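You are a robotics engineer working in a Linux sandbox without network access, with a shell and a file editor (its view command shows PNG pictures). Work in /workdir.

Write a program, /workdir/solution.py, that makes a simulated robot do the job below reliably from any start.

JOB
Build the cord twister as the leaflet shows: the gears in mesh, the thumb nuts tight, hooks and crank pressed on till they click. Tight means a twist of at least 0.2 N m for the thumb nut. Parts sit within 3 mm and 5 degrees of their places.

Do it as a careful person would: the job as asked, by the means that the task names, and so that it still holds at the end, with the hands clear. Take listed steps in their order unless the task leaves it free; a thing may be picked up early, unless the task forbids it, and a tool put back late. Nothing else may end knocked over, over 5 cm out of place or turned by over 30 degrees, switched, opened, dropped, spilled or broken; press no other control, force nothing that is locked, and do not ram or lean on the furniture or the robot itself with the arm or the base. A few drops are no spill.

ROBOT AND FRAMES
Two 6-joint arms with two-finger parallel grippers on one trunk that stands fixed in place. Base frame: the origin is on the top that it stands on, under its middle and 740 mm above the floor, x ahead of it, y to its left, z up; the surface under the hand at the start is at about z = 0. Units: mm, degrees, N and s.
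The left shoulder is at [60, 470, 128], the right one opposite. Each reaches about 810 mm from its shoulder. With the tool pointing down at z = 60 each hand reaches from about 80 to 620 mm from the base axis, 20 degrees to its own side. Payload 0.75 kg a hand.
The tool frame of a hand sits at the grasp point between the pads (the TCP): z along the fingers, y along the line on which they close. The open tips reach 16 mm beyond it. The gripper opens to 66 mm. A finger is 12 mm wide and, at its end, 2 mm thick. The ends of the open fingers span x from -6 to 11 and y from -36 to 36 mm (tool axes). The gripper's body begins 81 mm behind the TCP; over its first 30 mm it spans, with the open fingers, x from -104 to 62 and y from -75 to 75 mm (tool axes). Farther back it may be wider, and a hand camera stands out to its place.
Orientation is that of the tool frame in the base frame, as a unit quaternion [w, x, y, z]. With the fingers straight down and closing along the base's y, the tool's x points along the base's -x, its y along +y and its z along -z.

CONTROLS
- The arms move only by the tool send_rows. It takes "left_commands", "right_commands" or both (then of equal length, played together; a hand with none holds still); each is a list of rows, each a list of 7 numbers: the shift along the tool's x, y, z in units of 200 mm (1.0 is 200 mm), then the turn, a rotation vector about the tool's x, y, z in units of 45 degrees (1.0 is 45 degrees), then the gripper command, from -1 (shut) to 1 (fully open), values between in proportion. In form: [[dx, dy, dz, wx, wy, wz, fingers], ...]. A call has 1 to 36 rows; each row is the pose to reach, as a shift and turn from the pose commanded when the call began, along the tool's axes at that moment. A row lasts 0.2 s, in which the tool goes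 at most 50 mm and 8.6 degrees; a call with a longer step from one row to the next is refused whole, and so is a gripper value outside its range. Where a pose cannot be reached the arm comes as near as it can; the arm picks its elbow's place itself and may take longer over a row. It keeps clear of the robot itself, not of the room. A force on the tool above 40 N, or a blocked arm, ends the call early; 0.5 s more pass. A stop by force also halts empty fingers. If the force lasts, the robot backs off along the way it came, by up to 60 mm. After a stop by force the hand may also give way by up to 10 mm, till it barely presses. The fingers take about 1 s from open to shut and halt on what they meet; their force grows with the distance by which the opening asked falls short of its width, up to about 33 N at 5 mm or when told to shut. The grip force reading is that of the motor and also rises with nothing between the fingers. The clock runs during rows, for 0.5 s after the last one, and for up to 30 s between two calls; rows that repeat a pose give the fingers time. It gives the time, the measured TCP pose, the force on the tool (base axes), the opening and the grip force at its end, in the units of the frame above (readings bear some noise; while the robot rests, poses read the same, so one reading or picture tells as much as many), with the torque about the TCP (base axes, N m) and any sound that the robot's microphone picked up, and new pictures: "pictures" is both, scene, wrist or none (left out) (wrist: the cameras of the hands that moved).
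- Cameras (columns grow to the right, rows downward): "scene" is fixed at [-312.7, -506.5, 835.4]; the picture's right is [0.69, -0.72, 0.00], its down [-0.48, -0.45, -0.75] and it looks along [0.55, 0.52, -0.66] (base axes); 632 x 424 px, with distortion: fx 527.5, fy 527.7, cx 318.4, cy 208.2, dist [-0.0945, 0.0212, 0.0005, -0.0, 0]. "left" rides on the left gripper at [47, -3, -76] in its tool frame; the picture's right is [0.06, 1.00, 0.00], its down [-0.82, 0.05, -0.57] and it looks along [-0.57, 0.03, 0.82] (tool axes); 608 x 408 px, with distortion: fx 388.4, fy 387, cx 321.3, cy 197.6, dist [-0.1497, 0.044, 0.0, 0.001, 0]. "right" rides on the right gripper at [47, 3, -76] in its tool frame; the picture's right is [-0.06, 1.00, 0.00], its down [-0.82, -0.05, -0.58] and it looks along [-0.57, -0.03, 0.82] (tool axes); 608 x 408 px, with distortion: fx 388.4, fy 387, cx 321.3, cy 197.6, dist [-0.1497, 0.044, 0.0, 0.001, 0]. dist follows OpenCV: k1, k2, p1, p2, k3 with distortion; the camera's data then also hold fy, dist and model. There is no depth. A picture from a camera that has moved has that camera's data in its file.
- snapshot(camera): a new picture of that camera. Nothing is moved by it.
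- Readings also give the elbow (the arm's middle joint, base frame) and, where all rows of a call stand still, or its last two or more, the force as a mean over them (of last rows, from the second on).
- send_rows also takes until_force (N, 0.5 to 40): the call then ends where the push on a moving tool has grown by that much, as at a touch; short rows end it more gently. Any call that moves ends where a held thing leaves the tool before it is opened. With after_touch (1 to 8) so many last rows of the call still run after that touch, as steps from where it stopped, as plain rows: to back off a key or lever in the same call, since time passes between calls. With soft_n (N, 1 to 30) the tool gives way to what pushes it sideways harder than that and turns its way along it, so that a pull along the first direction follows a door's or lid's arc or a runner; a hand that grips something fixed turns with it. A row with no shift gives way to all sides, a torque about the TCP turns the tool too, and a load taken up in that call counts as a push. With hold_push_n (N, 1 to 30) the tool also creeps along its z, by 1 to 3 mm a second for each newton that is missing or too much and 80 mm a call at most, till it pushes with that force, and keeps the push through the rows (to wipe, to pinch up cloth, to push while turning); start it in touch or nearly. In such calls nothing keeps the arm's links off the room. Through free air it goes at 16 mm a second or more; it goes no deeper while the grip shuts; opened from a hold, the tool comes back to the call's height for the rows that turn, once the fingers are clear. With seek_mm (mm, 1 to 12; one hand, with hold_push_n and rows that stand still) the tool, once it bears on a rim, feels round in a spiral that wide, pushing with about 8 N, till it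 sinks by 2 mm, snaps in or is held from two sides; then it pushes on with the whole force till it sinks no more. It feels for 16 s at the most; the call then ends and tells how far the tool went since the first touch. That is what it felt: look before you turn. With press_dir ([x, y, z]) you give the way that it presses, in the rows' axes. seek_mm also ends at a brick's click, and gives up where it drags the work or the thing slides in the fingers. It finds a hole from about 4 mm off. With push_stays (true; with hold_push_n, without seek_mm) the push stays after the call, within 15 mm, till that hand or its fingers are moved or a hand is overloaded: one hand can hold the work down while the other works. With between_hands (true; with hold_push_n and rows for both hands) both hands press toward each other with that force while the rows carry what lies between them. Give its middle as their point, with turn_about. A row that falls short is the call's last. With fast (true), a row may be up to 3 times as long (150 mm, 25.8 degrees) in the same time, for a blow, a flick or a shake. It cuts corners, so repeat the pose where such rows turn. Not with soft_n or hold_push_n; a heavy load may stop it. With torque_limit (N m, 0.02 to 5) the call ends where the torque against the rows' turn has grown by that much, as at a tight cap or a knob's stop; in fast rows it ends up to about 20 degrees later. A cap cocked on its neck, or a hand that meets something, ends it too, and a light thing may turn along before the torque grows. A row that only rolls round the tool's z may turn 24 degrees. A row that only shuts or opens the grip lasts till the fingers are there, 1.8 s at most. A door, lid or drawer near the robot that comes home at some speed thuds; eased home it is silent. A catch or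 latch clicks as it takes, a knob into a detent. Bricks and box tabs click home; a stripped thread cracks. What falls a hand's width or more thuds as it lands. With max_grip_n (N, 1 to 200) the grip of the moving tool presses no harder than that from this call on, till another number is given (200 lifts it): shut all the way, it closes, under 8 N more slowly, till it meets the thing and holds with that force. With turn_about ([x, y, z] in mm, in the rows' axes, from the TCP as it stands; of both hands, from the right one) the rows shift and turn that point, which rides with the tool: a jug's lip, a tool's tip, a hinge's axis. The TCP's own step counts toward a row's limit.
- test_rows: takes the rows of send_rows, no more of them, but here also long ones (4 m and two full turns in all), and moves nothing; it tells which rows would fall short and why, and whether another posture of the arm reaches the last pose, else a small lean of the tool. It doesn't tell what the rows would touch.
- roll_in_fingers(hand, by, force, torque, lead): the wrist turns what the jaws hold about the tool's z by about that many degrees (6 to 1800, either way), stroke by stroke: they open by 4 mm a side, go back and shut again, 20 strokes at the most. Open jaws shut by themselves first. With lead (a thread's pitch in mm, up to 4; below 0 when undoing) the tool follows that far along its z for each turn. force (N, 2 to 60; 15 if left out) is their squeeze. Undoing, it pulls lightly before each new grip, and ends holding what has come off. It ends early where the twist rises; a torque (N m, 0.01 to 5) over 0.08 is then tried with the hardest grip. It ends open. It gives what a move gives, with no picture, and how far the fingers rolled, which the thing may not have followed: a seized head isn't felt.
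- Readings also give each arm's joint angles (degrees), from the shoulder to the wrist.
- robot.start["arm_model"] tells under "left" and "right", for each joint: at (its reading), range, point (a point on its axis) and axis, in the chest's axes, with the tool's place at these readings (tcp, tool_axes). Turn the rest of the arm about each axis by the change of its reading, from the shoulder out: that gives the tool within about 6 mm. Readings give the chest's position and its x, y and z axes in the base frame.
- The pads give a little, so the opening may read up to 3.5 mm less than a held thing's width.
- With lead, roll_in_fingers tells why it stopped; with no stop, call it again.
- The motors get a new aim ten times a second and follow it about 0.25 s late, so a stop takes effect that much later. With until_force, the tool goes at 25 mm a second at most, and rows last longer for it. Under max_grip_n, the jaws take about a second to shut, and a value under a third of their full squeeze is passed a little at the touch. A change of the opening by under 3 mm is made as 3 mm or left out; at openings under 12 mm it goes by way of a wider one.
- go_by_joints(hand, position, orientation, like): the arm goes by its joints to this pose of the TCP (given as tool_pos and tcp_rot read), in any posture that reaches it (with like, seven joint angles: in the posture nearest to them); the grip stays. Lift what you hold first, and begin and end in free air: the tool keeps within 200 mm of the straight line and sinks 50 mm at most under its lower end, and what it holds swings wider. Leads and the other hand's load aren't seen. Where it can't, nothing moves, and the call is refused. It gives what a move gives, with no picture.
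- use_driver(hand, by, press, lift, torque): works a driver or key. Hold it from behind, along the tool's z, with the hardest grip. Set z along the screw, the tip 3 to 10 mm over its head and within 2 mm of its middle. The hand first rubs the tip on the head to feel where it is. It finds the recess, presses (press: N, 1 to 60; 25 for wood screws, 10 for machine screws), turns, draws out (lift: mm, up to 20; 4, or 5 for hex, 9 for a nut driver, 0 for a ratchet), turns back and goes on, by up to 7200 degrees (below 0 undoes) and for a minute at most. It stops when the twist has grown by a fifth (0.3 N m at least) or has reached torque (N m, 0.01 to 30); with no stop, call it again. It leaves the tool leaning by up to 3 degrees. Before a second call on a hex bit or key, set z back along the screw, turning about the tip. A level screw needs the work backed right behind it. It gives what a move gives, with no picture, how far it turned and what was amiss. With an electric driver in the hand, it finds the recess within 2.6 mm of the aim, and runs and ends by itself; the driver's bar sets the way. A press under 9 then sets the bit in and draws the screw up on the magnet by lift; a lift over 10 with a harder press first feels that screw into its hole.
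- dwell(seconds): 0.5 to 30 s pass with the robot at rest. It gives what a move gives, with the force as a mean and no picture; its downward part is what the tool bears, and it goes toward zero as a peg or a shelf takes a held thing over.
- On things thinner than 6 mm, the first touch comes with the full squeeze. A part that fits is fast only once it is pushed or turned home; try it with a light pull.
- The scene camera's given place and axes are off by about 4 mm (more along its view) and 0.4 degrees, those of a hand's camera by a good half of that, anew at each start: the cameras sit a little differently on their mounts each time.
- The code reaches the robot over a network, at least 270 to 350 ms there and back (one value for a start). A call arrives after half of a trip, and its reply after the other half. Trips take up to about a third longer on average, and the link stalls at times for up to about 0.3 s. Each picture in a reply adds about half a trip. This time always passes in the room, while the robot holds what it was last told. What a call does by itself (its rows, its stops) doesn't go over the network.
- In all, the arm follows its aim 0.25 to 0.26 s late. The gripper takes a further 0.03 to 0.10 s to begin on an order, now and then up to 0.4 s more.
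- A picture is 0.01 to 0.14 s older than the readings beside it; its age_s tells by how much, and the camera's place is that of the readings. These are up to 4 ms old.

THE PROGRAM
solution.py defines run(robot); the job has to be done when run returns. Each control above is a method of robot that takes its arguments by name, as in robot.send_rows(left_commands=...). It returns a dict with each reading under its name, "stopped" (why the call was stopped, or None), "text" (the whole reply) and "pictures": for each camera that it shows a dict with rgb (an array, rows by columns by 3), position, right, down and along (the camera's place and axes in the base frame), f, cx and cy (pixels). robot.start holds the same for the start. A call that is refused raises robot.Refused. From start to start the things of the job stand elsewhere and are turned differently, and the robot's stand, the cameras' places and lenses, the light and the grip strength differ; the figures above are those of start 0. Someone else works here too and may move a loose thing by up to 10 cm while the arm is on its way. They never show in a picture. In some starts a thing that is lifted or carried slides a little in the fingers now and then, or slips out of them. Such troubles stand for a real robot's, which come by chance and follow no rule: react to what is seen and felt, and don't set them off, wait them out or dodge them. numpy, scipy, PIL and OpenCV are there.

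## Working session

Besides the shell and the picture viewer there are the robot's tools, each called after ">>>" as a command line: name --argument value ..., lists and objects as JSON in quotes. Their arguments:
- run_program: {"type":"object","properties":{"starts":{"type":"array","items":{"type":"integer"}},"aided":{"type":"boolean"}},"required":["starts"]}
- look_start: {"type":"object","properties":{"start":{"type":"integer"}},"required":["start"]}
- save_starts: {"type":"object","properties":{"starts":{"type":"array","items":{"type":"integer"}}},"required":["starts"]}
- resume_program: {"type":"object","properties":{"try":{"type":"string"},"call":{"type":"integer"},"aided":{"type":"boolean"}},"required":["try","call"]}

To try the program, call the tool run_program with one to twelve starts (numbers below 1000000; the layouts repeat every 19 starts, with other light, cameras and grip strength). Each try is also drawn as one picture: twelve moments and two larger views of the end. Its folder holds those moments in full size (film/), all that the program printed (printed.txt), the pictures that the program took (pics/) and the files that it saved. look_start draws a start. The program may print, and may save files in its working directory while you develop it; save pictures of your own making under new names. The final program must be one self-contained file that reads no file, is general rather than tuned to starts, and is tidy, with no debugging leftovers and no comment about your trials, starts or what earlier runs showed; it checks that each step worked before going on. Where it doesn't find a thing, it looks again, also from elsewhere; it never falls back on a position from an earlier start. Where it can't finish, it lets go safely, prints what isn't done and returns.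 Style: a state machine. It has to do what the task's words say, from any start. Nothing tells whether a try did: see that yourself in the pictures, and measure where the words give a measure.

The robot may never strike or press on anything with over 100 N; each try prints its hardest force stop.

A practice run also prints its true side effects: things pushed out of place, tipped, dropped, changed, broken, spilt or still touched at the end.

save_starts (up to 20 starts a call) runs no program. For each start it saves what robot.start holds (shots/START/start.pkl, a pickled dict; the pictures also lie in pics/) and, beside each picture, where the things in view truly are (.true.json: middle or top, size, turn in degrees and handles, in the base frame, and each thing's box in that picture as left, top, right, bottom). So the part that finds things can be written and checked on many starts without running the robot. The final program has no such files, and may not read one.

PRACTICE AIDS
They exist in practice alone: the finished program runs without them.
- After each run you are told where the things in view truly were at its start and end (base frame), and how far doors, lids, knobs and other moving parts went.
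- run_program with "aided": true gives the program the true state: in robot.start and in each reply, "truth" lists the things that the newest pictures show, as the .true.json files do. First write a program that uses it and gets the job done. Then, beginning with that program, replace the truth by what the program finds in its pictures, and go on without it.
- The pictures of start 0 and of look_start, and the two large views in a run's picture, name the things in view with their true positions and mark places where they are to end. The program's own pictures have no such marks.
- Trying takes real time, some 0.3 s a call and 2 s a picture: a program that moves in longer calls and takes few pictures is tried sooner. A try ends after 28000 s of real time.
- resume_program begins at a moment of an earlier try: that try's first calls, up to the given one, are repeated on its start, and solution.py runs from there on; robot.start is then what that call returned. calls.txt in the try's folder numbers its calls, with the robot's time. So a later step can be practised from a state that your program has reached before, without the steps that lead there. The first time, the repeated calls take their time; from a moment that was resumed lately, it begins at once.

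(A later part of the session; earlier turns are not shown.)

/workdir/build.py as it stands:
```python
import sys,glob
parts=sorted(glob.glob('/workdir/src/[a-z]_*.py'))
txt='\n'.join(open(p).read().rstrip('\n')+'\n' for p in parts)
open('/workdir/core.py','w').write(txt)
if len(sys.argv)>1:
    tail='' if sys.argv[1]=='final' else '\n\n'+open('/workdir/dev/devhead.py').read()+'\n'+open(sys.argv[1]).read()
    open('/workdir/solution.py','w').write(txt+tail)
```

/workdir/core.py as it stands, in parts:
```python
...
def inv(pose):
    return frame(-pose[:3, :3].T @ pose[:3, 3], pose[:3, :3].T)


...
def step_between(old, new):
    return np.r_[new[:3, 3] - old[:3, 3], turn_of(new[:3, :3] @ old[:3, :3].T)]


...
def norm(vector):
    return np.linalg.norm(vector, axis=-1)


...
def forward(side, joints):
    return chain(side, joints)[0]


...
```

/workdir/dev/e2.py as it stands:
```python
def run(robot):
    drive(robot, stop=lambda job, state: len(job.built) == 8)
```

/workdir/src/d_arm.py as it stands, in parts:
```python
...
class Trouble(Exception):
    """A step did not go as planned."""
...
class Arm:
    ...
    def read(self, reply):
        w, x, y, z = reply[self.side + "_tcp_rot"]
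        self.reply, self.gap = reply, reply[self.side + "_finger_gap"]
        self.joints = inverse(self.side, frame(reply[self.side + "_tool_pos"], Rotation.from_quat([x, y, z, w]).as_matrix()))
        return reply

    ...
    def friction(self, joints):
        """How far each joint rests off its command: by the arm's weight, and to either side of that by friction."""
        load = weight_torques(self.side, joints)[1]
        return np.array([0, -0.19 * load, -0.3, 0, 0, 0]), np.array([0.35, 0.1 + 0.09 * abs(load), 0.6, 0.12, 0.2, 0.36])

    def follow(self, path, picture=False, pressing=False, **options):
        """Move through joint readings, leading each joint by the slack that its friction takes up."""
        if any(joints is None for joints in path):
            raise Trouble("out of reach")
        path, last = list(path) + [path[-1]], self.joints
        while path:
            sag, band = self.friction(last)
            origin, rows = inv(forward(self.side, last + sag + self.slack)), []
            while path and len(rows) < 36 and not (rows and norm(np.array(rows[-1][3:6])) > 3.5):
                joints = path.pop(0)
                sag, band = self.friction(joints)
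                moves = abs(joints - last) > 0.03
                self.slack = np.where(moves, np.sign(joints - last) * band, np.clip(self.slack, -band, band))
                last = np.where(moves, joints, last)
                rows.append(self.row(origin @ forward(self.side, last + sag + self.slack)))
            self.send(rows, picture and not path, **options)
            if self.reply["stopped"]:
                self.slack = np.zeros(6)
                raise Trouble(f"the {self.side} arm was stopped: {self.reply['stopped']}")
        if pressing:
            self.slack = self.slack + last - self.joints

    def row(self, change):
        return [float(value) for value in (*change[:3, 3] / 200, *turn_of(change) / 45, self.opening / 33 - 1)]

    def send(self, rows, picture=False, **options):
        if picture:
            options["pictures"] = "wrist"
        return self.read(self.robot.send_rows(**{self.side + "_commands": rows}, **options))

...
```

```bash
cd /workdir && cat src/b_vision.py src/c_shapes.py
```

```text
# ---------------------------------------------------------------------------
# Pictures, and fitting the outline of a known shape to them
# ---------------------------------------------------------------------------


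class View:
    """One picture with its lens and the pose of its camera."""

    def __init__(self, picture, camera, fingers=()):
        self.image = cv2.GaussianBlur(picture["rgb"].astype(np.float32), (0, 0), 0.6)
        self.focal = np.array([picture["f"], picture.get("fy", picture["f"])], float)
        self.centre = np.array([picture["cx"], picture["cy"]], float)
        self.dist = np.array(picture.get("dist", np.zeros(5)), float)
        self.camera, self.cache = camera, {}
        self.hidden = np.zeros(self.image.shape[:2], np.uint8)
        for corners in fingers:
            cv2.fillConvexPoly(self.hidden, cv2.convexHull(np.int32(self.pixels(corners))), 1)

    @property
    def eye(self):
        return self.camera[:3, 3]

    def pixels(self, points):
        seen = (np.asarray(points, float) - self.eye) @ self.camera[:3, :3]
        depth = np.maximum(seen[..., 2], 1.0)
        x, y = seen[..., 0] / depth, seen[..., 1] / depth
        k1, k2, p1, p2, k3 = self.dist
        r = np.minimum(x * x + y * y, 1.5)
        gain = 1 + r * (k1 + r * (k2 + r * k3))
        x, y = np.clip(x, -30, 30), np.clip(y, -30, 30)
        bent = [x * gain + 2 * p1 * x * y + p2 * (r + 2 * x * x), y * gain + p1 * (r + 2 * y * y) + 2 * p2 * x * y]
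        return np.stack(bent, -1) * self.focal + self.centre

    def rays(self, pixels):
        pixels = np.asarray(pixels, float)
        lens = np.array([[self.focal[0], 0, self.centre[0]], [0, self.focal[1], self.centre[1]], [0, 0, 1]])
        plain = cv2.undistortPoints(pixels.reshape(-1, 1, 2), lens, self.dist)[:, 0]
        return (np.c_[plain, np.ones(len(plain))] @ self.camera[:3, :3].T).reshape(pixels.shape[:-1] + (3,))

    def at_height(self, pixels, z):
        ray = self.rays(pixels)
        return self.eye + ray * (z - self.eye[2]) / np.minimum(ray[..., 2:], -1e-3)

    def inside(self, pixels, margin=2):
        rows, columns = self.hidden.shape
        u, v = pixels[..., 0], pixels[..., 1]
        return (u > margin) & (u < columns - 1 - margin) & (v > margin) & (v < rows - 1 - margin)

    def lookup(self, table, pixels):
        rows, columns = self.hidden.shape
        return table[np.clip(np.round(pixels[..., 1]).astype(int), 0, rows - 1),
                     np.clip(np.round(pixels[..., 0]).astype(int), 0, columns - 1)]

    def clear(self, pixels):
        return self.inside(pixels) & (self.lookup(self.hidden, pixels) == 0)

    def covered(self, solids):
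        """Mask of where these solids are seen."""
        mask = np.zeros_like(self.hidden)
        for solid in solids:
            ahead = solid.corners[(solid.corners - self.eye) @ self.camera[:3, 2] > 20]
            if len(ahead):
                cv2.fillConvexPoly(mask, cv2.convexHull(np.int32(np.clip(self.pixels(ahead), -5000, 5000))), 1)
        return mask > 0

    def colours(self, pixels, image=None):
        grid = np.float32(pixels if pixels.ndim == 3 else pixels[None])
        found = cv2.remap(self.image if image is None else image, grid[..., 0], grid[..., 1], cv2.INTER_LINEAR,
                          borderMode=cv2.BORDER_REPLICATE)
        return found if pixels.ndim == 3 else found[0]


def level(colour):
    return (colour[..., 0] + colour[..., 1] + colour[..., 2]) / 3 + 20


def yellowness(colour):
    return ((colour[..., 0] + colour[..., 1]) / 2 - colour[..., 2]) / level(colour)


def redness(colour):
    return (colour[..., 0] - colour[..., 1]) / level(colour)


def greenness(colour):
    return (colour[..., 1] - colour[..., 0]) / level(colour)


def blueness(colour):
    return (colour[..., 2] - colour[..., 0]) / level(colour)


def lightness(colour):
    return np.log(level(colour))


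def darkness(colour):
    return -lightness(colour)


# For each paint: what falls when its outline is crossed outwards (None: any change), and by how much at least.
PAINTS = {"green": (greenness, 0.07), "yellow": (yellowness, 0.12), "red": (redness, 0.12),
          "black": (darkness, 0.16), "white": (None, 0.035), "steel": (None, 0.05), "glass": (blueness, 0.035),
          "wood": (yellowness, 0.08), "finger": (darkness, 0.25)}


class Solid:
    """A convex piece of a thing. Its outline is measured in pictures if it has a paint."""

    def __init__(self, corners, paint=None, weight=1.0, hides=True):
        self.corners, self.paint, self.weight, self.hides = np.asarray(corners, float), paint, weight, hides

    def moved(self, pose, weight=1.0):
        return Solid(apply(pose, self.corners), self.paint, self.weight * weight, self.hides)


def ring(radius, z, count=32, at=(0, 0)):
    angle = np.arange(count) * 2 * np.pi / count
    return np.c_[at[0] + radius * np.cos(angle), at[1] + radius * np.sin(angle), np.full(count, float(z))]


def drum(paint, *rings, at=(0, 0), **options):
    """A round convex piece through rings of (radius, height)."""
    return Solid(np.vstack([ring(radius, z, at=at) for radius, z in rings]), paint, **options)


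def block(paint, xs, ys, zs, **options):
    return Solid([(x, y, z) for x in xs for y in ys for z in zs], paint, **options)


def outline(view, solids, pose, others=(), spacing=3.0):
    """Points on the visible outline of a thing: place in its frame, outward direction in the picture, paint, weight."""
    placed = [solid.moved(pose) for solid in solids] + list(others)
    hulls = []
    tops = np.full(view.hidden.shape, -1e3, np.float32)
    paints = np.full(view.hidden.shape, -1, np.int8)
    names = list(PAINTS)
    for solid in placed:
        pixels = view.pixels(solid.corners)
        order = cv2.convexHull(np.float32(pixels), returnPoints=False)[:, 0]
        hulls.append((order, pixels[order]))
    for index in np.argsort([solid.corners[:, 2].max() for solid in placed]):
        solid = placed[index]
        if solid.hides:
            polygon = np.int32(np.round(np.clip(hulls[index][1], -3000, 3000) * 16))
            cv2.fillConvexPoly(tops, polygon, float(solid.corners[:, 2].max()), shift=4)
            cv2.fillConvexPoly(paints, polygon, names.index(solid.paint) if solid.paint else 99, shift=4)
    found = []
    for solid, (order, polygon) in zip(solids, hulls):
        if not solid.paint or not solid.weight:
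            continue
        ends = solid.corners[np.r_[order, order[0]]]
        run = np.r_[0, np.cumsum(norm(np.roll(polygon, -1, 0) - polygon))]
        marks = np.arange(spacing / 2, run[-1], max(spacing, run[-1] / 260))
        edge = np.searchsorted(run, marks, "right") - 1
        share = (marks - run[edge]) / (run[edge + 1] - run[edge])
        along = ends[edge + 1] - ends[edge]
        found.append(np.c_[ends[edge] + along * share[:, None], unit(along),
                           np.tile([names.index(solid.paint), solid.weight, solid.hides], (len(edge), 1))])
    found = np.vstack(found)
    points = apply(pose, found[:, :3])
    pixels = view.pixels(points)
    along = unit(view.pixels(points + 0.05 * found[:, 3:6] @ pose[:3, :3].T) - pixels)
    normals = np.c_[along[:, 1], -along[:, 0]]
    outer, inner = pixels + 2.0 * normals, pixels - 1.5 * normals
    keep = view.clear(pixels + 3 * normals) & view.clear(pixels - 3 * normals)
    keep &= (view.lookup(tops, outer) < points[:, 2] + 0.5) & (view.lookup(paints, outer) != found[:, 6])
    keep &= np.where(found[:, 8] > 0, view.lookup(paints, inner) == found[:, 6],
                     view.lookup(tops, inner) < points[:, 2] + 0.5)
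    return found[keep, :3], normals[keep], found[keep, 6].astype(int), found[keep, 7]


def find_edges(view, pixels, normals, paints, reach):
    """Offset of the best edge along each normal, and whether there is one."""
    steps = np.arange(-reach - 3, reach + 3.01, 0.5)
    lines = pixels[:, None] + normals[:, None] * steps[None, :, None]
    colours = view.colours(lines)
    fall = np.zeros((len(pixels), len(steps) - 12))
    for index, (measure, least) in enumerate(PAINTS.values()):
        mine = paints == index
        if not mine.any():
            continue
        before, after = colours[mine, 3:-9], colours[mine, 9:-3]
        if measure is None:
            fall[mine] = norm(before - after) / (0.87 * (level(before) + level(after))) / least
        else:
            fall[mine] = (measure(before) - measure(after)) / least
    fall *= view.clear(lines[:, 3:-9]) & view.clear(lines[:, 9:-3])
    best = (fall * (1 - 0.4 * (steps[6:-6] / reach) ** 2)).argmax(1)
    rows = np.arange(len(pixels))
    window = colours[rows[:, None], best[:, None] + np.arange(13)]
    change = window[:, 1:4].mean(1) - window[:, 9:12].mean(1)
    slope = np.maximum((-np.diff(window, axis=1) * change[:, None]).sum(-1), 0) ** 2
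    slope *= np.exp(-0.5 * ((np.arange(12) - 5.5) / 5) ** 2)
    fine = (slope * (np.arange(12) - 5.5) / 2).sum(1) / (slope.sum(1) + 1e-9)
    return steps[best + 6] + fine, fall[rows, best] > 1


class Fit:
    """The pose of a thing that best explains the edges in some views.

    spread is the doubt about the guess, as six figures (shift and turn) or as a covariance, in the axes and about
    the origin of the guess. support is the share of the expected outline that lies on an edge.
    """

    def __init__(self, views, solids, guess, spread, reaches=(10, 6, 3, 2), others=()):
        spread = np.asarray(spread, float)
        prior = np.diag(1 / spread ** 2) if spread.ndim == 1 else np.linalg.inv(spread)
        self.pose, self.step, self.support, self.count = guess, np.zeros(6), 0.0, 0
        self.evidence, self.doubt = np.zeros((6, 6)), np.linalg.inv(prior)
        for reach in reaches:
            edges, expected = [], 0.0
            for view in views:
                points, normals, paints, weights = outline(view, solids, self.pose, others)
                if len(points):
                    pixels = view.pixels(apply(self.pose, points))
                    offsets, good = find_edges(view, pixels, normals, paints, reach)
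                    found = pixels + normals * offsets[:, None]
                    edges.append((view, points[good], normals[good], found[good], weights[good]))
                    expected += weights.sum()
            if sum(len(edge[1]) for edge in edges) < 6:
                self.support, self.count = 0.0, 0
                return
            weights = np.concatenate([edge[4] for edge in edges])
            for attempt in range(4):
                misses = self._misses(edges, guess, self.step)
                if attempt == 0:
                    slopes = np.array([self._misses(edges, guess, self.step + 0.01 * axis) - misses
                                       for axis in np.eye(6)]).T / 0.01
                trust = weights / (1 + (misses / max(0.6, reach / (2 + attempt))) ** 2) ** 2
                self.evidence = slopes.T @ (slopes * trust[:, None])
                self.step -= np.linalg.solve(self.evidence + prior, slopes.T @ (trust * misses) + prior @ self.step)
            self.pose = guess @ frame(self.step[:3], turn(self.step[3:]))
            near = abs(self._misses(edges, guess, self.step)) < 1.0
            self.support, self.count = weights[near].sum() / expected, int(near.sum())
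        self.doubt = np.linalg.inv(self.evidence + prior)

    @staticmethod
    def _misses(edges, guess, step):
        pose = guess @ frame(step[:3], turn(step[3:]))
        return np.concatenate([((view.pixels(apply(pose, points)) - found) * normals).sum(1)
                               for view, points, normals, found, _ in edges])



def scan(views, solids, poses, reach, others=()):
    """The one of some poses whose outline lies best on edges when it is slid up to reach mm over the table."""
    steps = np.linspace(-reach, reach, 2 * int(min(reach / 0.8, 12)) + 1)
    shifts = np.stack(np.meshgrid(steps, steps, [0.0]), -1).reshape(-1, 3)
    best, best_score = poses[0], -1.0
    for pose in poses:
        score, expected = np.zeros(len(shifts)), 4.0
        for view in views:
            points, normals, paints, weights = outline(view, solids, pose, others)
            every = slice(None, None, 1 + len(points) // 100)
            points, normals, paints, weights = apply(pose, points[every]), normals[every], paints[every], weights[every]
            pixels = view.pixels(points)
            slides = [view.pixels(points + axis) - pixels for axis in (X, Y)]
            pixels = pixels + shifts[:, None, :1] * slides[0] + shifts[:, None, 1:2] * slides[1]
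            for index in np.unique(paints):
                mine = paints == index
                slope = view.colours(pixels[:, mine], paint_slopes(view, index))
                fall = -(slope * normals[mine]).sum(-1)
                fall = abs(fall) if list(PAINTS.values())[index][0] is None else np.maximum(fall, 0)
                score += (fall / (fall + 1.5) * (fall / (norm(slope) + 1e-6)) ** 2) @ weights[mine]
            expected += weights.sum()
        if score.max() / expected > best_score:
            best, best_score = shifted(pose, shifts[score.argmax()]), score.max() / expected
    return best, best_score


def paint_slopes(view, index):
    if index not in view.cache:
        measure, least = list(PAINTS.values())[index]
        values = cv2.GaussianBlur((measure or lightness)(view.image) / least, (0, 0), 0.8)
        slopes = np.dstack([cv2.Sobel(values, cv2.CV_32F, 1, 0), cv2.Sobel(values, cv2.CV_32F, 0, 1)]) / 2
        slopes[cv2.dilate(view.hidden, np.ones((5, 5))) > 0] = 0
        slopes[[0, -1]] = slopes[:, [0, -1]] = 0
        view.cache[index] = slopes
    return view.cache[index]


def tint(view, name):
    """Mask of one of the kit's colours, or of fine grey detail."""
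    if name not in view.cache:
        image, shown = view.image, view.hidden == 0
        gold, red, light = (image[..., 1] - image[..., 2]) / level(image), redness(image), lightness(image)
        grey = cv2.erode(np.uint8((abs(red) < 0.13) & (abs(gold) < 0.15) & shown), np.ones((3, 3))) > 0
        dark = (light < np.percentile(light[shown], 75) - 0.7) & (abs(red) < 0.2) & (gold < 0.15)
        slope = np.hypot(cv2.Sobel(light, cv2.CV_32F, 1, 0), cv2.Sobel(light, cv2.CV_32F, 0, 1)) / 8
        wood = (red > 0.14) & (red < 0.5) & (gold > 0.1) & (gold < 0.42)
        disc = cv2.getStructuringElement(cv2.MORPH_ELLIPSE, (41, 41))
        shaded = cv2.morphologyEx(cv2.blur(light, (3, 3)), cv2.MORPH_BLACKHAT, disc) > 0.2
        on_wood = cv2.morphologyEx(np.uint8(wood), cv2.MORPH_CLOSE, disc) > 0
        masks = {"yellow": (gold > 0.36) & (red > -0.05) & (red < 0.5), "red": red > 0.55, "wood": wood, "dark": dark,
                 "green": (red < -0.15) & (gold > 0.02), "busy": grey & ~dark & (slope > 0.025),
                 "steel": grey & ~dark & ((slope > 0.025) | shaded | on_wood), "rough": (slope > 0.025) | dark}
        view.cache.update({key: mask & shown for key, mask in masks.items()})
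    return view.cache[name]

# ---------------------------------------------------------------------------
# Shapes of the kit and of the hand. A part's origin is the middle of its bore's mouth, z runs up the bore.
# ---------------------------------------------------------------------------

PLATE_TOP, WASHER_TOP, PIN_TOP, POST_TOP = 11.0, 13.0, 23.0, 57.3
COVER_FOOT, COVER_TOP, SHAFT_SHOULDER, SHAFT_TOP = 36.0, 41.0, 45.0, 55.0
MIDDLE_PIN, CRANK_PIN = np.array([25.0, 0.0]), np.array([-35.3, 0.0])
SMALL_PINS = [MIDDLE_PIN + 45.3 * towards(angle)[:2] for angle in (0, 120, -120)]
POSTS = [np.array([-87.7, 0.0]), np.array([57.7, 51.9]), np.array([57.7, -51.9])]
PAD_X, TIP_Z = 2.8, 16.2


def gear(paint, teeth, root, tip, hub, shaft):
    middle = (root + tip) / 2
    tooth = [(radius, side * width, z) for radius, width in ((root - 0.5, 1.8), (middle, 1.6), (tip, 0.7))
             for side in (-1, 1) for z in (0.2, 6.4)] + [(root - 0.5, 0, 7.8), (tip - 0.6, 0, 7.6)]
    solids = [Solid(apply(flat((0, 0, 0), k * 360 / teeth), tooth), paint) for k in range(teeth)]
    solids.append(drum(paint, (root, 0.2), (root, 7.6)))
    solids.append(drum("steel" if paint == "white" else paint, (hub, 8), (hub, 21), (hub - 0.8, 21.8)))
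    if shaft:
        solids.append(drum("steel", (4.7, 22), (4.7, 31.5), weight=0.4))
        solids.append(drum("steel", (3.5, 32), (3.5, 40.3), (2.2, 42)))
    return solids


def wire(path):
    """A bent steel wire in the plane y = 0, through points (x, z)."""
    bead = 1.25 * unit(np.array([(x, y, z) for x in (-1, 0, 1) for y in (-1, 0, 1) for z in (-1, 0, 1) if x or y or z]))
    return [Solid(np.vstack([bead + (x, 0, z) for x, z in ends]), "steel", weight=0.5) for ends in zip(path, path[1:])]


HOOK_BODY = [drum("steel", (8, 0), (8, 15.3), (5.1, 18.3))] + wire([(0, 18.3), (0, 24.6)])
HOOK_LOOP = wire([(0, 32.6) + 8.1 * towards(angle)[:2] for angle in range(-90, 211, 30)])
SHAPES = {
    "middle gear": gear("white", 24, 27.1, 32.0, 11.9, False),
    "crank gear": gear("red", 24, 27.1, 32.0, 11.9, True),
    "small gear": gear("yellow", 12, 12.0, 17.0, 9.9, True),
    "sleeve": [drum("black", (8, 0.2), (8, 24.8))],
    "cover": [block("glass", (-127, 63), (-66, 66), (0, 5), hides=False), drum("black", (9.9, 5), (9.9, 24), (9, 25))],
    "nut": [drum("yellow", (12.8, 2.2), (12.8, 13))],
    "hook": HOOK_BODY + HOOK_LOOP,
    "crank": [drum("black", (9, 0), (9, 17.2)), block("black", (-8.6, 37.3), (-6.5, 6.5), (17.2, 22.2)),
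              drum("red", (5.7, 22.2), (7.8, 24.3), (7.8, 44), (5.7, 46.1), at=(29.9, 0))],
    "peg board": [block("wood", (-100, 100), (-30, 30), (0, 8)), drum("wood", (4, 8), (4, 25), at=(79, 20.5))]
    + [drum("wood", (3.2, 8), (3.2, 20), at=(x, -7.5)) for x in (-77.5, -26, 25.5, 77.5)],
    "roll": [drum("wood", (18, 0), (18, 76), (6, 85)), drum("wood", (5, 85), (5, 97))],
}
PLATE = Solid([(x * (104.7 - inset), y * (69.7 - inset), z) for x in (-1, 1) for y in (-1, 1)
               for inset, z in ((0, PLATE_TOP - 1.4), (1.4, PLATE_TOP))], "green")
BASE = [PLATE, block("green", (-104.7, 104.7), (-69.7, 69.7), (0, PLATE_TOP - 1.4), weight=0)]
for pin in [MIDDLE_PIN, CRANK_PIN, *SMALL_PINS]:
    BASE.append(drum("yellow", (8, PLATE_TOP), (8, WASHER_TOP), at=pin))
    BASE.append(drum("steel", (2.8, WASHER_TOP), (2.8, PIN_TOP - 1), (1.8, PIN_TOP), at=pin, weight=0.3))
for post in POSTS:
    BASE.append(drum(None, (3, PLATE_TOP), (3, 43), at=post))
    BASE.append(drum("steel", (3, 43), (3, POST_TOP - 1.2), (2, POST_TOP - 0.2), at=post, weight=0.5))

# The leaflet's origin is the middle of its foot; it leans back along x, and two green prints give it away.
LEAFLET_FACE = frame(rotation=turn(Y * 30))
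LEAFLET = [block(None, (x - 12, x + 10), (y - 8, y + 113), (0, min(265, 15 + 1.73 * (x + 12))))
           for x in range(0, 170, 12) for y in range(-210, 210, 105)]
LEAFLET_PRINTS = [np.array([(-73, 16), (-176, 16), (-176, 85), (-73, 85)]), np.array([(83, 40), (-9, 18), (-32, 60), (60, 82)])]
ROBOT = [drum(None, (52, 0), (52, 50)), drum(None, (36, 0), (36, 400))]
for shoulder in SHOULDER.values():
    ROBOT += [drum(None, (116, 0), (116, 22), at=shoulder), drum(None, (62, 0), (62, 170), at=shoulder)]

FINGER = np.array([(-1.9, 0, TIP_Z), (8.1, 0, TIP_Z), (8.1, 1.75, TIP_Z), (-16, 2.35, -41.3), (20.1, 25, -41.3),
                   (-16, 25, -41.3)])
FINGER_SHADOW = np.array([(-2.6, -0.6, TIP_Z + 0.5), (8.8, -0.6, TIP_Z + 0.5), (8.8, 2.6, TIP_Z + 0.5),
                          (-24, 2.6, -70), (21.5, 26, -41.3), (24, 34, -55), (-24, 70, -70), (4, 70, -25)])


def pair(points, gap):
    """The same points on both fingers, in the tool frame."""
    one = points + (0, gap / 2, 0)
    return [one, one * (1, -1, 1)]
```

```bash
cd /workdir && cat src/e_things.py dv.py
```

```text
# ---------------------------------------------------------------------------
# Finding things
# ---------------------------------------------------------------------------


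def standing(period=1.0, step=1.0):
    return [flat((0, 0, 0), yaw) for yaw in np.arange(0, period, step)]


def lying(anchor, height, rolls=(0,), step=15):
    """Poses of a part on its side that has its point anchor so high over the origin."""
    return [flat((0, 0, height), yaw) @ frame(rotation=turn(Y * 90)) @ flat((0, 0, 0), roll) @ frame(-np.array(anchor))
            for yaw in range(0, 360, step) for roll in rolls]


# How a kind of thing is given away by a patch of a tint (its size, height and fill), the poses in which it may
# rest about that patch, and how much of its outline has to be seen.
Look = collections.namedtuple("Look", "tint size height fill poses support")
LOOKS = {
    "peg board": Look("wood", 40, 8, 0.3, standing(360, 4), 0.6),
    "roll": Look("wood", 12, 40, 0.45, standing(), 0.45),
    "cover": Look("dark", 5, 15, 0.35, standing(360, 3), 0.65),
    "crank gear": Look("red", 14, 9, 0.5, standing(15, 3.75), 0.6),
    "crank": Look("red", 4, 9, 0.3, lying((29.9, 0, 35), 8.5, (90, -90), 10), 0.55),
    "small gear": Look("yellow", 7, 9, 0.35, standing(30, 7.5), 0.6),
    "nut": Look("yellow", 7, 8, 0.35, standing(), 0.6),
    "sleeve": Look("dark", 5, 12, 0.35, standing(), 0.75),
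    "middle gear": Look("busy", 20, 8, 0.1, standing(15, 3.75), 0.48),
    "hook": Look("steel", 6, 8, 0.2, lying((0, 0, 12), 8), 0.42),
}
TABLE = np.stack(np.meshgrid(np.arange(-40, 680, 2.0), np.arange(-440, 700, 2.0), [0.0], indexing="ij"), -1)[:, :, 0]


class Thing:
    def __init__(self, kind, pose, score=0.0):
        self.kind, self.pose, self.score = kind, pose, score

    @property
    def solids(self):
        return [solid.moved(self.pose) for solid in SHAPES[self.kind]]

    @property
    def middle(self):
        return apply(self.pose, middle_of(self.kind))

    @property
    def upright(self):
        return tilt_of(self.pose) < 20


def corners_of(solids):
    return np.vstack([solid.corners for solid in solids])


def middle_of(kind):
    corners = corners_of(SHAPES[kind])
    return (corners.min(0) + corners.max(0)) / 2


def spread_of(pose, doubts, about=(0, 0, 0)):
    """Doubts along and about outer axes through a point of a thing, as a covariance in the thing's own axes."""
    axes = np.kron(np.eye(2), pose[:3, :3].T)
    axes[:3, 3:] = np.radians(np.cross(about, pose[:3, :3]).T)
    return axes @ np.diag(np.array(doubts, float) ** 2) @ axes.T


def patches(views, look, aside=None):
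    """The places at which the views agree on a patch of the tint, the strongest first."""
    places, amount, seen = TABLE + Z * look.height, np.zeros(TABLE.shape[:2], np.float32), 0.0
    for index, view in enumerate(views):
        pixels = view.pixels(places)
        weight = view.clear(pixels) * np.float32(np.clip((520 - norm(places - view.eye)) / 200, 0, 1))
        if aside:
            weight *= ~view.lookup(aside[index], pixels)
        amount, seen = amount + weight * view.lookup(tint(view, look.tint), pixels), seen + weight
    share = amount / np.maximum(seen, 0.1)
    amount = cv2.GaussianBlur(share, (0, 0), look.size / 2)
    if look.tint == "steel":
        amount -= 1.5 * cv2.GaussianBlur(share, (0, 0), 2 * look.size)
    peaks = (amount == cv2.dilate(amount, np.ones((9, 9)))) & (amount > look.fill)
    found = []
    for place in TABLE[peaks][np.argsort(-amount[peaks])]:
        if all(norm(place - other) > max(10, look.size) for other in found):
            found.append(place)
    return found


def best_views(views, points, count, aside=None):
    """The views that show some points best."""
    ranked = []
    for index, view in enumerate(views):
        pixels = view.pixels(points)
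        shown = (view.clear(pixels) & ~view.lookup(aside[index], pixels) if aside else view.clear(pixels)).mean()
        distance = norm(points.mean(0) - view.eye)
        if shown > 0.45 and distance < 500:
            ranked.append((shown ** 3 / (distance + 100), view))
    return [view for _, view in sorted(ranked, key=lambda entry: -entry[0])[:count]]


def hook_poses(pose):
    """A lying hook either way round, with its nose level or down and its loop at any roll."""
    body = flat(apply(pose, (0, 0, 8)), heading(pose[:, 2]))
    return [body @ flat((0, 0, rise), end) @ frame(rotation=turn(Y * tilt)) @ flat((0, 0, -8), roll) for end in (0, 180)
            for tilt, rise, rolls in ((90, 0, range(0, 360, 30)), (104, 1.7, (90, -90))) for roll in rolls]


def identify(kind, views, poses, reach, others=()):
    """The thing of this kind that best explains the views, from some poses slid by up to reach mm."""
    solids = SHAPES[kind]
    pose, _ = scan(views, HOOK_BODY if kind == "hook" else solids, poses, reach, others)
    lean = 0.5 if tilt_of(pose) < 20 else 6
    if kind == "hook" and lean > 1:
        pose = Fit(views, HOOK_BODY[:1], pose, spread_of(pose, (3, 3, 1, 0.5, 0.5, 6), (0, 0, 8)), (4, 3), others).pose
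        pose, _ = scan(views, solids, hook_poses(pose), 2.5, others)
    pose = Fit(views, solids, pose, spread_of(pose, (3, 3, 1.5, lean, lean, 5), middle_of(kind)), (5, 3, 2), others).pose
    fits = [Fit([view], solids, pose, (1, 1, 1, 0.5, 0.5, 0.5), (3, 2), others) for view in views]
    return Thing(kind, pose, sum(fit.support * fit.count for fit in fits) / (sum(fit.count for fit in fits) + 1))


def clutter(place, views, explained):
    """The share of unexplained detail round a place."""
    around, rough = np.vstack([place + ring(radius, 0, 64) for radius in (28, 32, 36, 40)]), []
    for view in views:
        pixels = view.pixels(around)
        free = view.clear(pixels) & (view.lookup(cv2.dilate(np.uint8(view.covered(explained)), np.ones((9, 9))), pixels) == 0)
        rough += list(view.lookup(tint(view, "rough"), pixels)[free])
    return sum(rough) / (len(rough) + 1)


def find_things(views, wanted, fixed, known=(), where=lambda place: True):
    """Find so many things of each kind. The fixed solids and the known things are left aside."""
    found, aside = [], [view.covered(fixed) for view in views]

    def set_aside(thing):
        solids = {"peg board": [], "cover": thing.solids[1:]}.get(thing.kind, thing.solids)
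        for view, mask in zip(views, aside):
            mask |= cv2.dilate(np.uint8(view.covered(solids)), np.ones((5, 5))) > 0

    for thing in known:
        set_aside(thing)
    for kind, look in LOOKS.items():
        if not wanted.get(kind):
            continue
        boards = [thing for thing in (*known, *found) if thing.kind == "peg board"]
        candidates = []
        for place in [place for place in patches(views, look, aside) if where(place)][:8 + 2 * wanted[kind]]:
            poses = [shifted(pose, place) for pose in look.poses]
            near = [board for board in boards if np.all(abs(apply(inv(board.pose), place)[:2]) < (125, 55))]
            if any(np.all(abs(apply(inv(board.pose), place)[:2]) < (104, 34)) for board in near) and kind != "roll":
                poses += [shifted(pose, Z * 8) for pose in poses]
            chosen = best_views(views, place + ring(2 * look.size, look.height), 3, aside)
            if chosen:
                others = [solid for board in near for solid in board.solids]
                thing = identify(kind, chosen, poses, 6 + 0.6 * look.size, others)
                if kind == "hook":
                    thing.score *= 1 - 2 * clutter(thing.middle, chosen, [*fixed, *others, *(
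                        solid for other in (*known, *found) for solid in other.solids)])
                candidates.append(thing)
        count = 0
        for thing in sorted(candidates, key=lambda thing: -thing.score):
            rivals = [other for other in (*known, *found) if other.kind == kind or other.kind not in ("peg board", "cover")]
            if count < wanted[kind] and thing.score > look.support and all(
                    norm(thing.middle - other.middle) > 18 for other in rivals):
                found.append(thing)
                set_aside(thing)
                count += 1
    return found


def find_base(view):
    """The fit of the bare base, from the pattern of its brass washers, or None."""
    green, pins = tint(view, "green"), np.array([(*pin, 0) for pin in (MIDDLE_PIN, CRANK_PIN, *SMALL_PINS)])
    washers = np.array([place for place in patches([view], Look("yellow", 6, WASHER_TOP, 0.2, None, None))
                        if view.lookup(green, view.pixels(place + ring(15, PLATE_TOP))).mean() > 0.5])
    plate = np.array([(x, y, PLATE_TOP) for x in np.linspace(-95, 95, 9) for y in np.linspace(-60, 60, 7)])
    guesses = []
    for one, other in itertools.combinations(washers, 2):
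        for first, second in itertools.permutations(pins, 2):
            if abs(norm(other - one) / norm(second - first) - 1) < 0.2:
                pose = flat((one + other) / 2, heading(other - one) - heading(second - first)) @ frame(-(first + second) / 2)
                misses = norm(apply(pose, pins)[:, None] - washers).min(0)
                pixels = view.pixels(apply(pose, plate))
                greens = view.lookup(green, pixels)[view.clear(pixels)]
                guesses.append((np.maximum(0, 1 - misses / 12).sum() + 4 * greens.sum() / (len(greens) + 1), pose))
    guesses.sort(key=lambda guess: -guess[0])
    fits = [Fit([view], BASE, pose, (15, 15, 20, 5, 5, 5), (24, 16, 10, 6, 3, 2)) for _, pose in guesses[:3]]
    fits = [fit for fit in fits if fit.support > 0.7 and fit.count > 80]
    return max(fits, key=lambda fit: fit.support) if fits else None


def find_leaflet(views, fixed):
    """The leaflet's pose: where the rims of its prints are green inside and not outside. None if it is not seen."""
    marks, signs = [], []
    for corners in LEAFLET_PRINTS:
        for start, end in zip(corners, np.roll(corners, -1, 0)):
            outwards = unit(end - start)[::-1] * (-1, 1)
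            for share, sign in itertools.product((0.25, 0.75), (1, -1)):
                marks.append((0, *(start + (end - start) * share - 6 * sign * outwards)))
                signs.append(sign)
    marks = apply(LEAFLET_FACE, marks)
    places = np.stack(np.meshgrid(np.arange(420, 680, 6.0), np.arange(-200, 500, 6.0), [0.0]), -1).reshape(-1, 1, 3)
    greens = [(view, tint(view, "green") & ~view.covered(fixed)) for view in views if view.camera[0, 2] > 0.35][:6]
    best, best_score = None, 0.3
    for yaw in range(-18, 19, 3):
        points, amount, seen = places + apply(flat((0, 0, 0), yaw), marks), 0.0, 0.3
        for view, green in greens:
            pixels = view.pixels(points)
            amount, seen = amount + view.lookup(green, pixels) * view.clear(pixels), seen + view.clear(pixels)
        score = np.broadcast_to(amount / seen, points.shape[:2]) @ signs / (len(signs) / 2)
        if score.max() > best_score:
            best, best_score = flat(places[score.argmax(), 0], yaw), score.max()
    return best
import sys,pickle,json,glob,time
sys.path.insert(0,'/workdir')
from core import *
import core
from PIL import Image
np.set_printoptions(suppress=True,linewidth=200,precision=2)
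def given(p):
    R=np.array([p['right'],p['down'],p['along']]).T;u,_,v=np.linalg.svd(R);return frame(p['position'],u@v)
def tool(o,h):
    q=o[h+'_tcp_rot'];return frame(o[h+'_tool_pos'],Rotation.from_quat([*q[1:],q[0]]).as_matrix())
def load(run):
    L=pickle.load(open(f'/workdir/runs/{run}/log.pkl','rb'))
    for e in L:
        for p in (e['o'].get('pictures') or {}).values():
            if p['rgb'].ndim<3: p['rgb']=cv2.imdecode(p['rgb'],1)
    return L
def sheet(ims,out='/workdir/tmp/a.png',cols=3,scale=1):
    ims=[cv2.resize(i,None,fx=scale,fy=scale,interpolation=cv2.INTER_CUBIC if scale>1 else cv2.INTER_AREA) if scale!=1 else i for i in ims]
    H=max(i.shape[0] for i in ims);W=max(i.shape[1] for i in ims)
    ims=[np.pad(i,((0,H-i.shape[0]),(0,W-i.shape[1]),(0,0))) for i in ims]
    while len(ims)%cols: ims.append(ims[0]*0)
    Image.fromarray(np.vstack([np.hstack(ims[i:i+cols]) for i in range(0,len(ims),cols)])).save(out)
def lab(im,t):
    im=np.ascontiguousarray(im);cv2.putText(im,str(t),(3,14),0,0.45,(255,0,255),1);return im
def overlay(v,solids,pose,others=(),crop=None,scale=2,text='',gain=1):
    im=np.clip(v.image*gain,0,255).astype(np.uint8);im=cv2.resize(im,None,fx=scale,fy=scale,interpolation=cv2.INTER_CUBIC if scale>1 else cv2.INTER_AREA)
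    P,n,pa,w=outline(v,solids,pose,others);uv=v.pixels(apply(pose,P))
    for u in uv: cv2.circle(im,tuple(np.int32(((u+0.5)*scale-0.5)*16)),8,(0,255,255),-1,cv2.LINE_AA,4)
    if crop:
        c=v.pixels(apply(pose,np.vstack([s.corners for s in solids])));c=(c.min(0)+c.max(0))/2*scale;k=int(crop*scale/2)
        im=np.pad(im,((k,k),(k,k),(0,0)));c=np.clip(np.int32(c),0,[im.shape[1]-2*k,im.shape[0]-2*k]);im=im[c[1]:c[1]+2*k,c[0]:c[0]+2*k]
    return lab(im[::-1,::-1].copy(),text)
from scipy.spatial import cKDTree
def shapefit(items,build,g,gprior,reaches=(6,4,3,2,2),verbose=True):
    """items: [views, guess, spread, extra]; build(g,extra)->solids"""
    g=np.array(g,float);g0=g.copy();gp=np.array(gprior,float);poses=[it[1] for it in items]
    for k,reach in enumerate(reaches):
        S=np.diag(1/gp**2);b=(g-g0)/gp**2;rs=[];fits=[]
        for it in items:
            f=Fit(it[0],build(g,it[3]),it[1],it[2],reaches=(20,12,8,5,3,2) if len(it)<5 else it[4]);fits.append(f)
            A=[];B=[];r=[]
            for v in it[0]:
                P,n,pa,w=outline(v,build(g,it[3]),f.pose);uv=v.pixels(apply(f.pose,P));off,ok=find_edges(v,uv,n,pa,reach);P,n,uv,off=P[ok],n[ok],uv[ok],off[ok]
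                A.append(np.array([((v.pixels(apply(f.pose@frame(e[:3],turn(e[3:])),P))-uv)*n).sum(1)/0.01 for e in np.eye(6)*0.01]).T);r.append(-off);Bs=[]
                for e in np.eye(len(g))*0.05:
                    P2,n2,_,_=outline(v,build(g+e,it[3]),f.pose);u2=v.pixels(apply(f.pose,P2));d,j=cKDTree(u2).query(uv)
                    Bs.append(np.where((d<1)&((n2[j]*n).sum(1)>0.97),((u2[j]-uv)*n).sum(1),0)/0.05)
                B.append(np.array(Bs).T)
            A,B,r=np.vstack(A),np.vstack(B),np.concatenate(r);w=1/(1+(r/max(reach/3,.6))**2);rs.append(r);A=A*w[:,None];B=B*w[:,None];r=r*w
            Pi=np.diag(1/np.array(it[2],float)**2);Hi=np.linalg.inv(A.T@A+Pi);S+=B.T@B-B.T@A@Hi@A.T@B;b+=B.T@r-B.T@A@Hi@(A.T@r+Pi@f.step)
        g=g-np.linalg.solve(S,b)
    if verbose: print(g,'+-',np.sqrt(np.diag(np.linalg.inv(S))),'med',np.median(abs(np.concatenate(rs))).round(2),'support',np.array([f.support for f in fits]))
    return g,fits

class Fake:
    def __init__(s,start): s.start=start
def shots006(st):
    """calibrated shots of an exploration run"""
    sys.path.insert(0,'/workdir/tmp');from cal import find_base
    L=load(f'006_start{st}');r=Fake(L[0]['o']);arms=[Arm(r,'left'),Arm(r,'right')];S=[];sight=[];B=None
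    for i,e in enumerate(L):
        if not e.get('tag') or not e['o'].get('pictures'): continue
        a=arms[e['h']=='right'];a.read(e['o']);s=a.look();s.i=i;s.tag=e['tag'];s.truth=e['o'].get('truth',[]);S.append(s)
        if s.tag=='base':
            f=find_base(s)
            if f and f.support>.7: sight.append((s,inv(s.tool)@f.pose,f.evidence));B=f.pose
    B=calibrate(arms,sight,B)
    for s in S: s.refresh()
    return arms,S,B
```

>>> run_program --starts '[3,9,14]' --aided true

```text
start 3: the program ran to its end; ended at 12 s after 5 calls; force stops 0; side effects: none; picture: runs/007_start3/film.png
truly, at the start (base frame, mm): twister base middle [272.0, 140.0, 29.0], turned -85.0 degrees; middle gear middle [222.0, 508.0, 11.0], turned -104.0 degrees; crank gear middle [211.0, 410.0, 21.0], turned 64.0 degrees; small gear middle [461.0, 243.0, 21.0], turned 106.0 degrees; spacer sleeve middle [454.0, 6.0, 13.0], turned -75.0 degrees; small gear middle [409.0, 539.0, 21.0], turned -161.0 degrees; spacer sleeve middle [282.0, 404.0, 13.0], turned -16.0 degrees; small gear middle [449.0, 306.0, 21.0], turned 15.0 degrees; spacer sleeve middle [396.0, 320.0, 13.0], turned 67.0 degrees; cover plate middle [194.0, -160.0, 13.0], turned 61.0 degrees; thumb nut middle [286.0, 354.0, 7.0], turned -171.0 degrees; cord hook middle [410.0, -144.0, 6.0], turned 2.0 degrees; thumb nut middle [387.0, 255.0, 7.0], turned 79.0 degrees; cord hook middle [428.0, 66.0, 8.0], turned -159.0 degrees; cord hook middle [452.0, 149.0, 8.0], turned 34.0 degrees; hand crank middle [490.0, -182.0, 9.0], turned -104.0 degrees
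truly, at the end (base frame, mm): twister base middle [272.0, 140.0, 29.0], turned -85.0 degrees; middle gear middle [222.0, 508.0, 11.0], turned -104.0 degrees; crank gear middle [211.0, 410.0, 21.0], turned 64.0 degrees; small gear middle [461.0, 243.0, 21.0], turned 106.0 degrees; spacer sleeve middle [454.0, 6.0, 13.0], turned -75.0 degrees; small gear middle [409.0, 539.0, 21.0], turned -161.0 degrees; spacer sleeve middle [282.0, 404.0, 13.0], turned -16.0 degrees; small gear middle [449.0, 306.0, 21.0], turned 15.0 degrees; spacer sleeve middle [396.0, 320.0, 13.0], turned 67.0 degrees; cover plate middle [194.0, -160.0, 13.0], turned 61.0 degrees; thumb nut middle [286.0, 354.0, 7.0], turned -171.0 degrees; cord hook middle [410.0, -144.0, 6.0], turned 2.0 degrees; thumb nut middle [387.0, 255.0, 7.0], turned 79.0 degrees; cord hook middle [428.0, 66.0, 8.0], turned -159.0 degrees; cord hook middle [452.0, 149.0, 8.0], turned 34.0 degrees; hand crank middle [490.0, -182.0, 9.0], turned -104.0 degrees
^^^^^^^^^^^^
  File "solution.py", line 635, in send
    return self.read(self.robot.send_rows(**{self.side + "_commands": rows}, **options))
                     ~~~~~~~~~~~~~~~~~~~~^^^^^^^^^^^^^^^^^^^^^^^^^^^^^^^^^^^^^^^^^^^^^^
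  File "solution.py", line 1371, in f
    o = getattr(s.r, n)(**k); s.log.append(dict(name=n, args=k, o=o)); return o
           ~~~~~~~~~~~~^^
Refused: row 4 steps farther than a row can; nothing moved

start 9: the program ran to its end; ended at 3 s after 2 calls; force stops 0; side effects: none; picture: runs/007_start9/film.png
truly, at the start (base frame, mm): twister base middle [297.0, 154.0, 29.0], turned -94.0 degrees; middle gear middle [434.0, 238.0, 11.0], turned 160.0 degrees; crank gear middle [77.0, 273.0, 21.0], turned -20.0 degrees; small gear middle [252.0, 378.0, 21.0], turned 152.0 degrees; spacer sleeve middle [326.0, 510.0, 13.0], turned 5.0 degrees; small gear middle [229.0, 456.0, 21.0], turned 10.0 degrees; spacer sleeve middle [336.0, 432.0, 13.0], turned 150.0 degrees; small gear middle [158.0, 279.0, 21.0], turned -170.0 degrees; spacer sleeve middle [291.0, 443.0, 13.0], turned 126.0 degrees; cover plate middle [261.0, -126.0, 13.0], turned -89.0 degrees; thumb nut middle [363.0, 351.0, 7.0], turned 88.0 degrees; cord hook middle [428.0, -192.0, 8.0], turned -127.0 degrees; thumb nut middle [102.0, -15.0, 7.0], turned -64.0 degrees; cord hook middle [421.0, -54.0, 16.0], turned -69.0 degrees; thumb nut middle [175.0, 81.0, 7.0], turned -57.0 degrees; cord hook middle [124.0, 116.0, 8.0], turned 24.0 degrees
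truly, at the end (base frame, mm): twister base middle [297.0, 154.0, 29.0], turned -94.0 degrees; middle gear middle [434.0, 238.0, 11.0], turned 160.0 degrees; crank gear middle [77.0, 273.0, 21.0], turned -20.0 degrees; small gear middle [252.0, 378.0, 21.0], turned 152.0 degrees; spacer sleeve middle [326.0, 510.0, 13.0], turned 5.0 degrees; small gear middle [229.0, 456.0, 21.0], turned 10.0 degrees; spacer sleeve middle [336.0, 432.0, 13.0], turned 150.0 degrees; small gear middle [158.0, 279.0, 21.0], turned -170.0 degrees; spacer sleeve middle [291.0, 443.0, 13.0], turned 126.0 degrees; cover plate middle [261.0, -126.0, 13.0], turned -89.0 degrees; thumb nut middle [363.0, 351.0, 7.0], turned 88.0 degrees; cord hook middle [428.0, -192.0, 8.0], turned -127.0 degrees; thumb nut middle [102.0, -15.0, 7.0], turned -64.0 degrees; cord hook middle [421.0, -54.0, 16.0], turned -69.0 degrees; thumb nut middle [175.0, 81.0, 7.0], turned -57.0 degrees; cord hook middle [124.0, 116.0, 8.0], turned 24.0 degrees
^^^^^^^^^^^^
  File "solution.py", line 635, in send
    return self.read(self.robot.send_rows(**{self.side + "_commands": rows}, **options))
                     ~~~~~~~~~~~~~~~~~~~~^^^^^^^^^^^^^^^^^^^^^^^^^^^^^^^^^^^^^^^^^^^^^^
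  File "solution.py", line 1371, in f
    o = getattr(s.r, n)(**k); s.log.append(dict(name=n, args=k, o=o)); return o
           ~~~~~~~~~~~~^^
Refused: row 5 steps farther than a row can; nothing moved

start 14: the program ran to its end; ended at 15 s after 5 calls; force stops 0; side effects: none; picture: runs/007_start14/film.png
truly, at the start (base frame, mm): twister base middle [360.0, 130.0, 29.0], turned 163.0 degrees; middle gear middle [202.0, 496.0, 11.0], turned -113.0 degrees; crank gear middle [418.0, 508.0, 21.0], turned 39.0 degrees; small gear middle [358.0, 290.0, 21.0], turned 133.0 degrees; spacer sleeve middle [69.0, 219.0, 13.0], turned -9.0 degrees; small gear middle [417.0, 378.0, 21.0], turned 135.0 degrees; spacer sleeve middle [429.0, 318.0, 13.0], turned 134.0 degrees; small gear middle [314.0, 486.0, 21.0], turned -137.0 degrees; spacer sleeve middle [365.0, 356.0, 13.0], turned 162.0 degrees; cover plate middle [220.0, -187.0, 13.0], turned -12.0 degrees; thumb nut middle [174.0, 113.0, 7.0], turned 180.0 degrees; cord hook middle [424.0, 289.0, 8.0], turned 92.0 degrees; thumb nut middle [238.0, -3.0, 7.0], turned 119.0 degrees; cord hook middle [105.0, 24.0, 8.0], turned -32.0 degrees; thumb nut middle [297.0, -66.0, 7.0], turned 48.0 degrees; cord hook middle [438.0, -85.0, 8.0], turned 75.0 degrees
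truly, at the end (base frame, mm): twister base middle [360.0, 130.0, 29.0], turned 163.0 degrees; middle gear middle [202.0, 496.0, 11.0], turned -113.0 degrees; crank gear middle [418.0, 508.0, 21.0], turned 39.0 degrees; small gear middle [358.0, 290.0, 21.0], turned 133.0 degrees; spacer sleeve middle [69.0, 219.0, 13.0], turned -9.0 degrees; small gear middle [417.0, 378.0, 21.0], turned 135.0 degrees; spacer sleeve middle [429.0, 318.0, 13.0], turned 134.0 degrees; small gear middle [314.0, 486.0, 21.0], turned -137.0 degrees; spacer sleeve middle [365.0, 356.0, 13.0], turned 162.0 degrees; cover plate middle [220.0, -187.0, 13.0], turned -12.0 degrees; thumb nut middle [174.0, 113.0, 7.0], turned 180.0 degrees; cord hook middle [424.0, 289.0, 8.0], turned 92.0 degrees; thumb nut middle [238.0, -3.0, 7.0], turned 119.0 degrees; cord hook middle [105.0, 24.0, 8.0], turned -32.0 degrees; thumb nut middle [297.0, -66.0, 7.0], turned 48.0 degrees; cord hook middle [438.0, -85.0, 8.0], turned 75.0 degrees
^^^^^^^^^^^^
  File "solution.py", line 635, in send
    return self.read(self.robot.send_rows(**{self.side + "_commands": rows}, **options))
                     ~~~~~~~~~~~~~~~~~~~~^^^^^^^^^^^^^^^^^^^^^^^^^^^^^^^^^^^^^^^^^^^^^^
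  File "solution.py", line 1371, in f
    o = getattr(s.r, n)(**k); s.log.append(dict(name=n, args=k, o=o)); return o
           ~~~~~~~~~~~~^^
Refused: row 4 steps farther than a row can; nothing moved
```

```bash
cd /workdir && python3 - <<'EOF'
import re
p='src/d_arm.py';s=open(p).read()
old=s[s.index("        path, last = list(path) + [path[-1]], self.joints"):s.index("        if pressing:")]
new='''        sag, band = self.friction(self.joints)
        last, aims = self.joints, [self.joints + sag + self.slack]
        for joints in (*path, path[-1]):
            sag, band = self.friction(joints)
            moves = abs(joints - last) > 0.03
            self.slack = np.where(moves, np.sign(joints - last) * band, np.clip(self.slack, -band, band))
            last = np.where(moves, joints, last)
            aim = last + sag + self.slack
            step = step_between(forward(self.side, aims[-1]), forward(self.side, aim))
            aims += list(np.linspace(aims[-1], aim, 2 + int(max(norm(step[:3]) / 46, norm(step[3:]) / 7.8)))[1:])
        poses = [forward(self.side, aim) for aim in aims]
        while len(poses) > 1:
            origin, rows = inv(poses[0]), []
            while len(poses) > 1 and len(rows) < 36 and not (rows and norm(np.array(rows[-1][3:6])) > 3.5):
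                poses.pop(0)
                rows.append(self.row(origin @ poses[0]))
            self.send(rows, picture and len(poses) == 1, **options)
            if self.reply["stopped"]:
                self.slack = np.zeros(6)
                raise Trouble(f"the {self.side} arm was stopped: {self.reply['stopped']}")
'''
s=s.replace(old,new);open(p,'w').write(s)
EOF
python3 build.py dev/e2.py; ls runs/007_start3; cat runs/007_start3/calls.txt | cut -c1-200
```

```text
calls.txt
film
film.png
log.pkl
notes.txt
pics
printed.txt
solution.py
state_0.pkl
1 2.4 s send_rows
2 5.1 s send_rows
3 8.0 s send_rows
4 10.8 s send_rows
```

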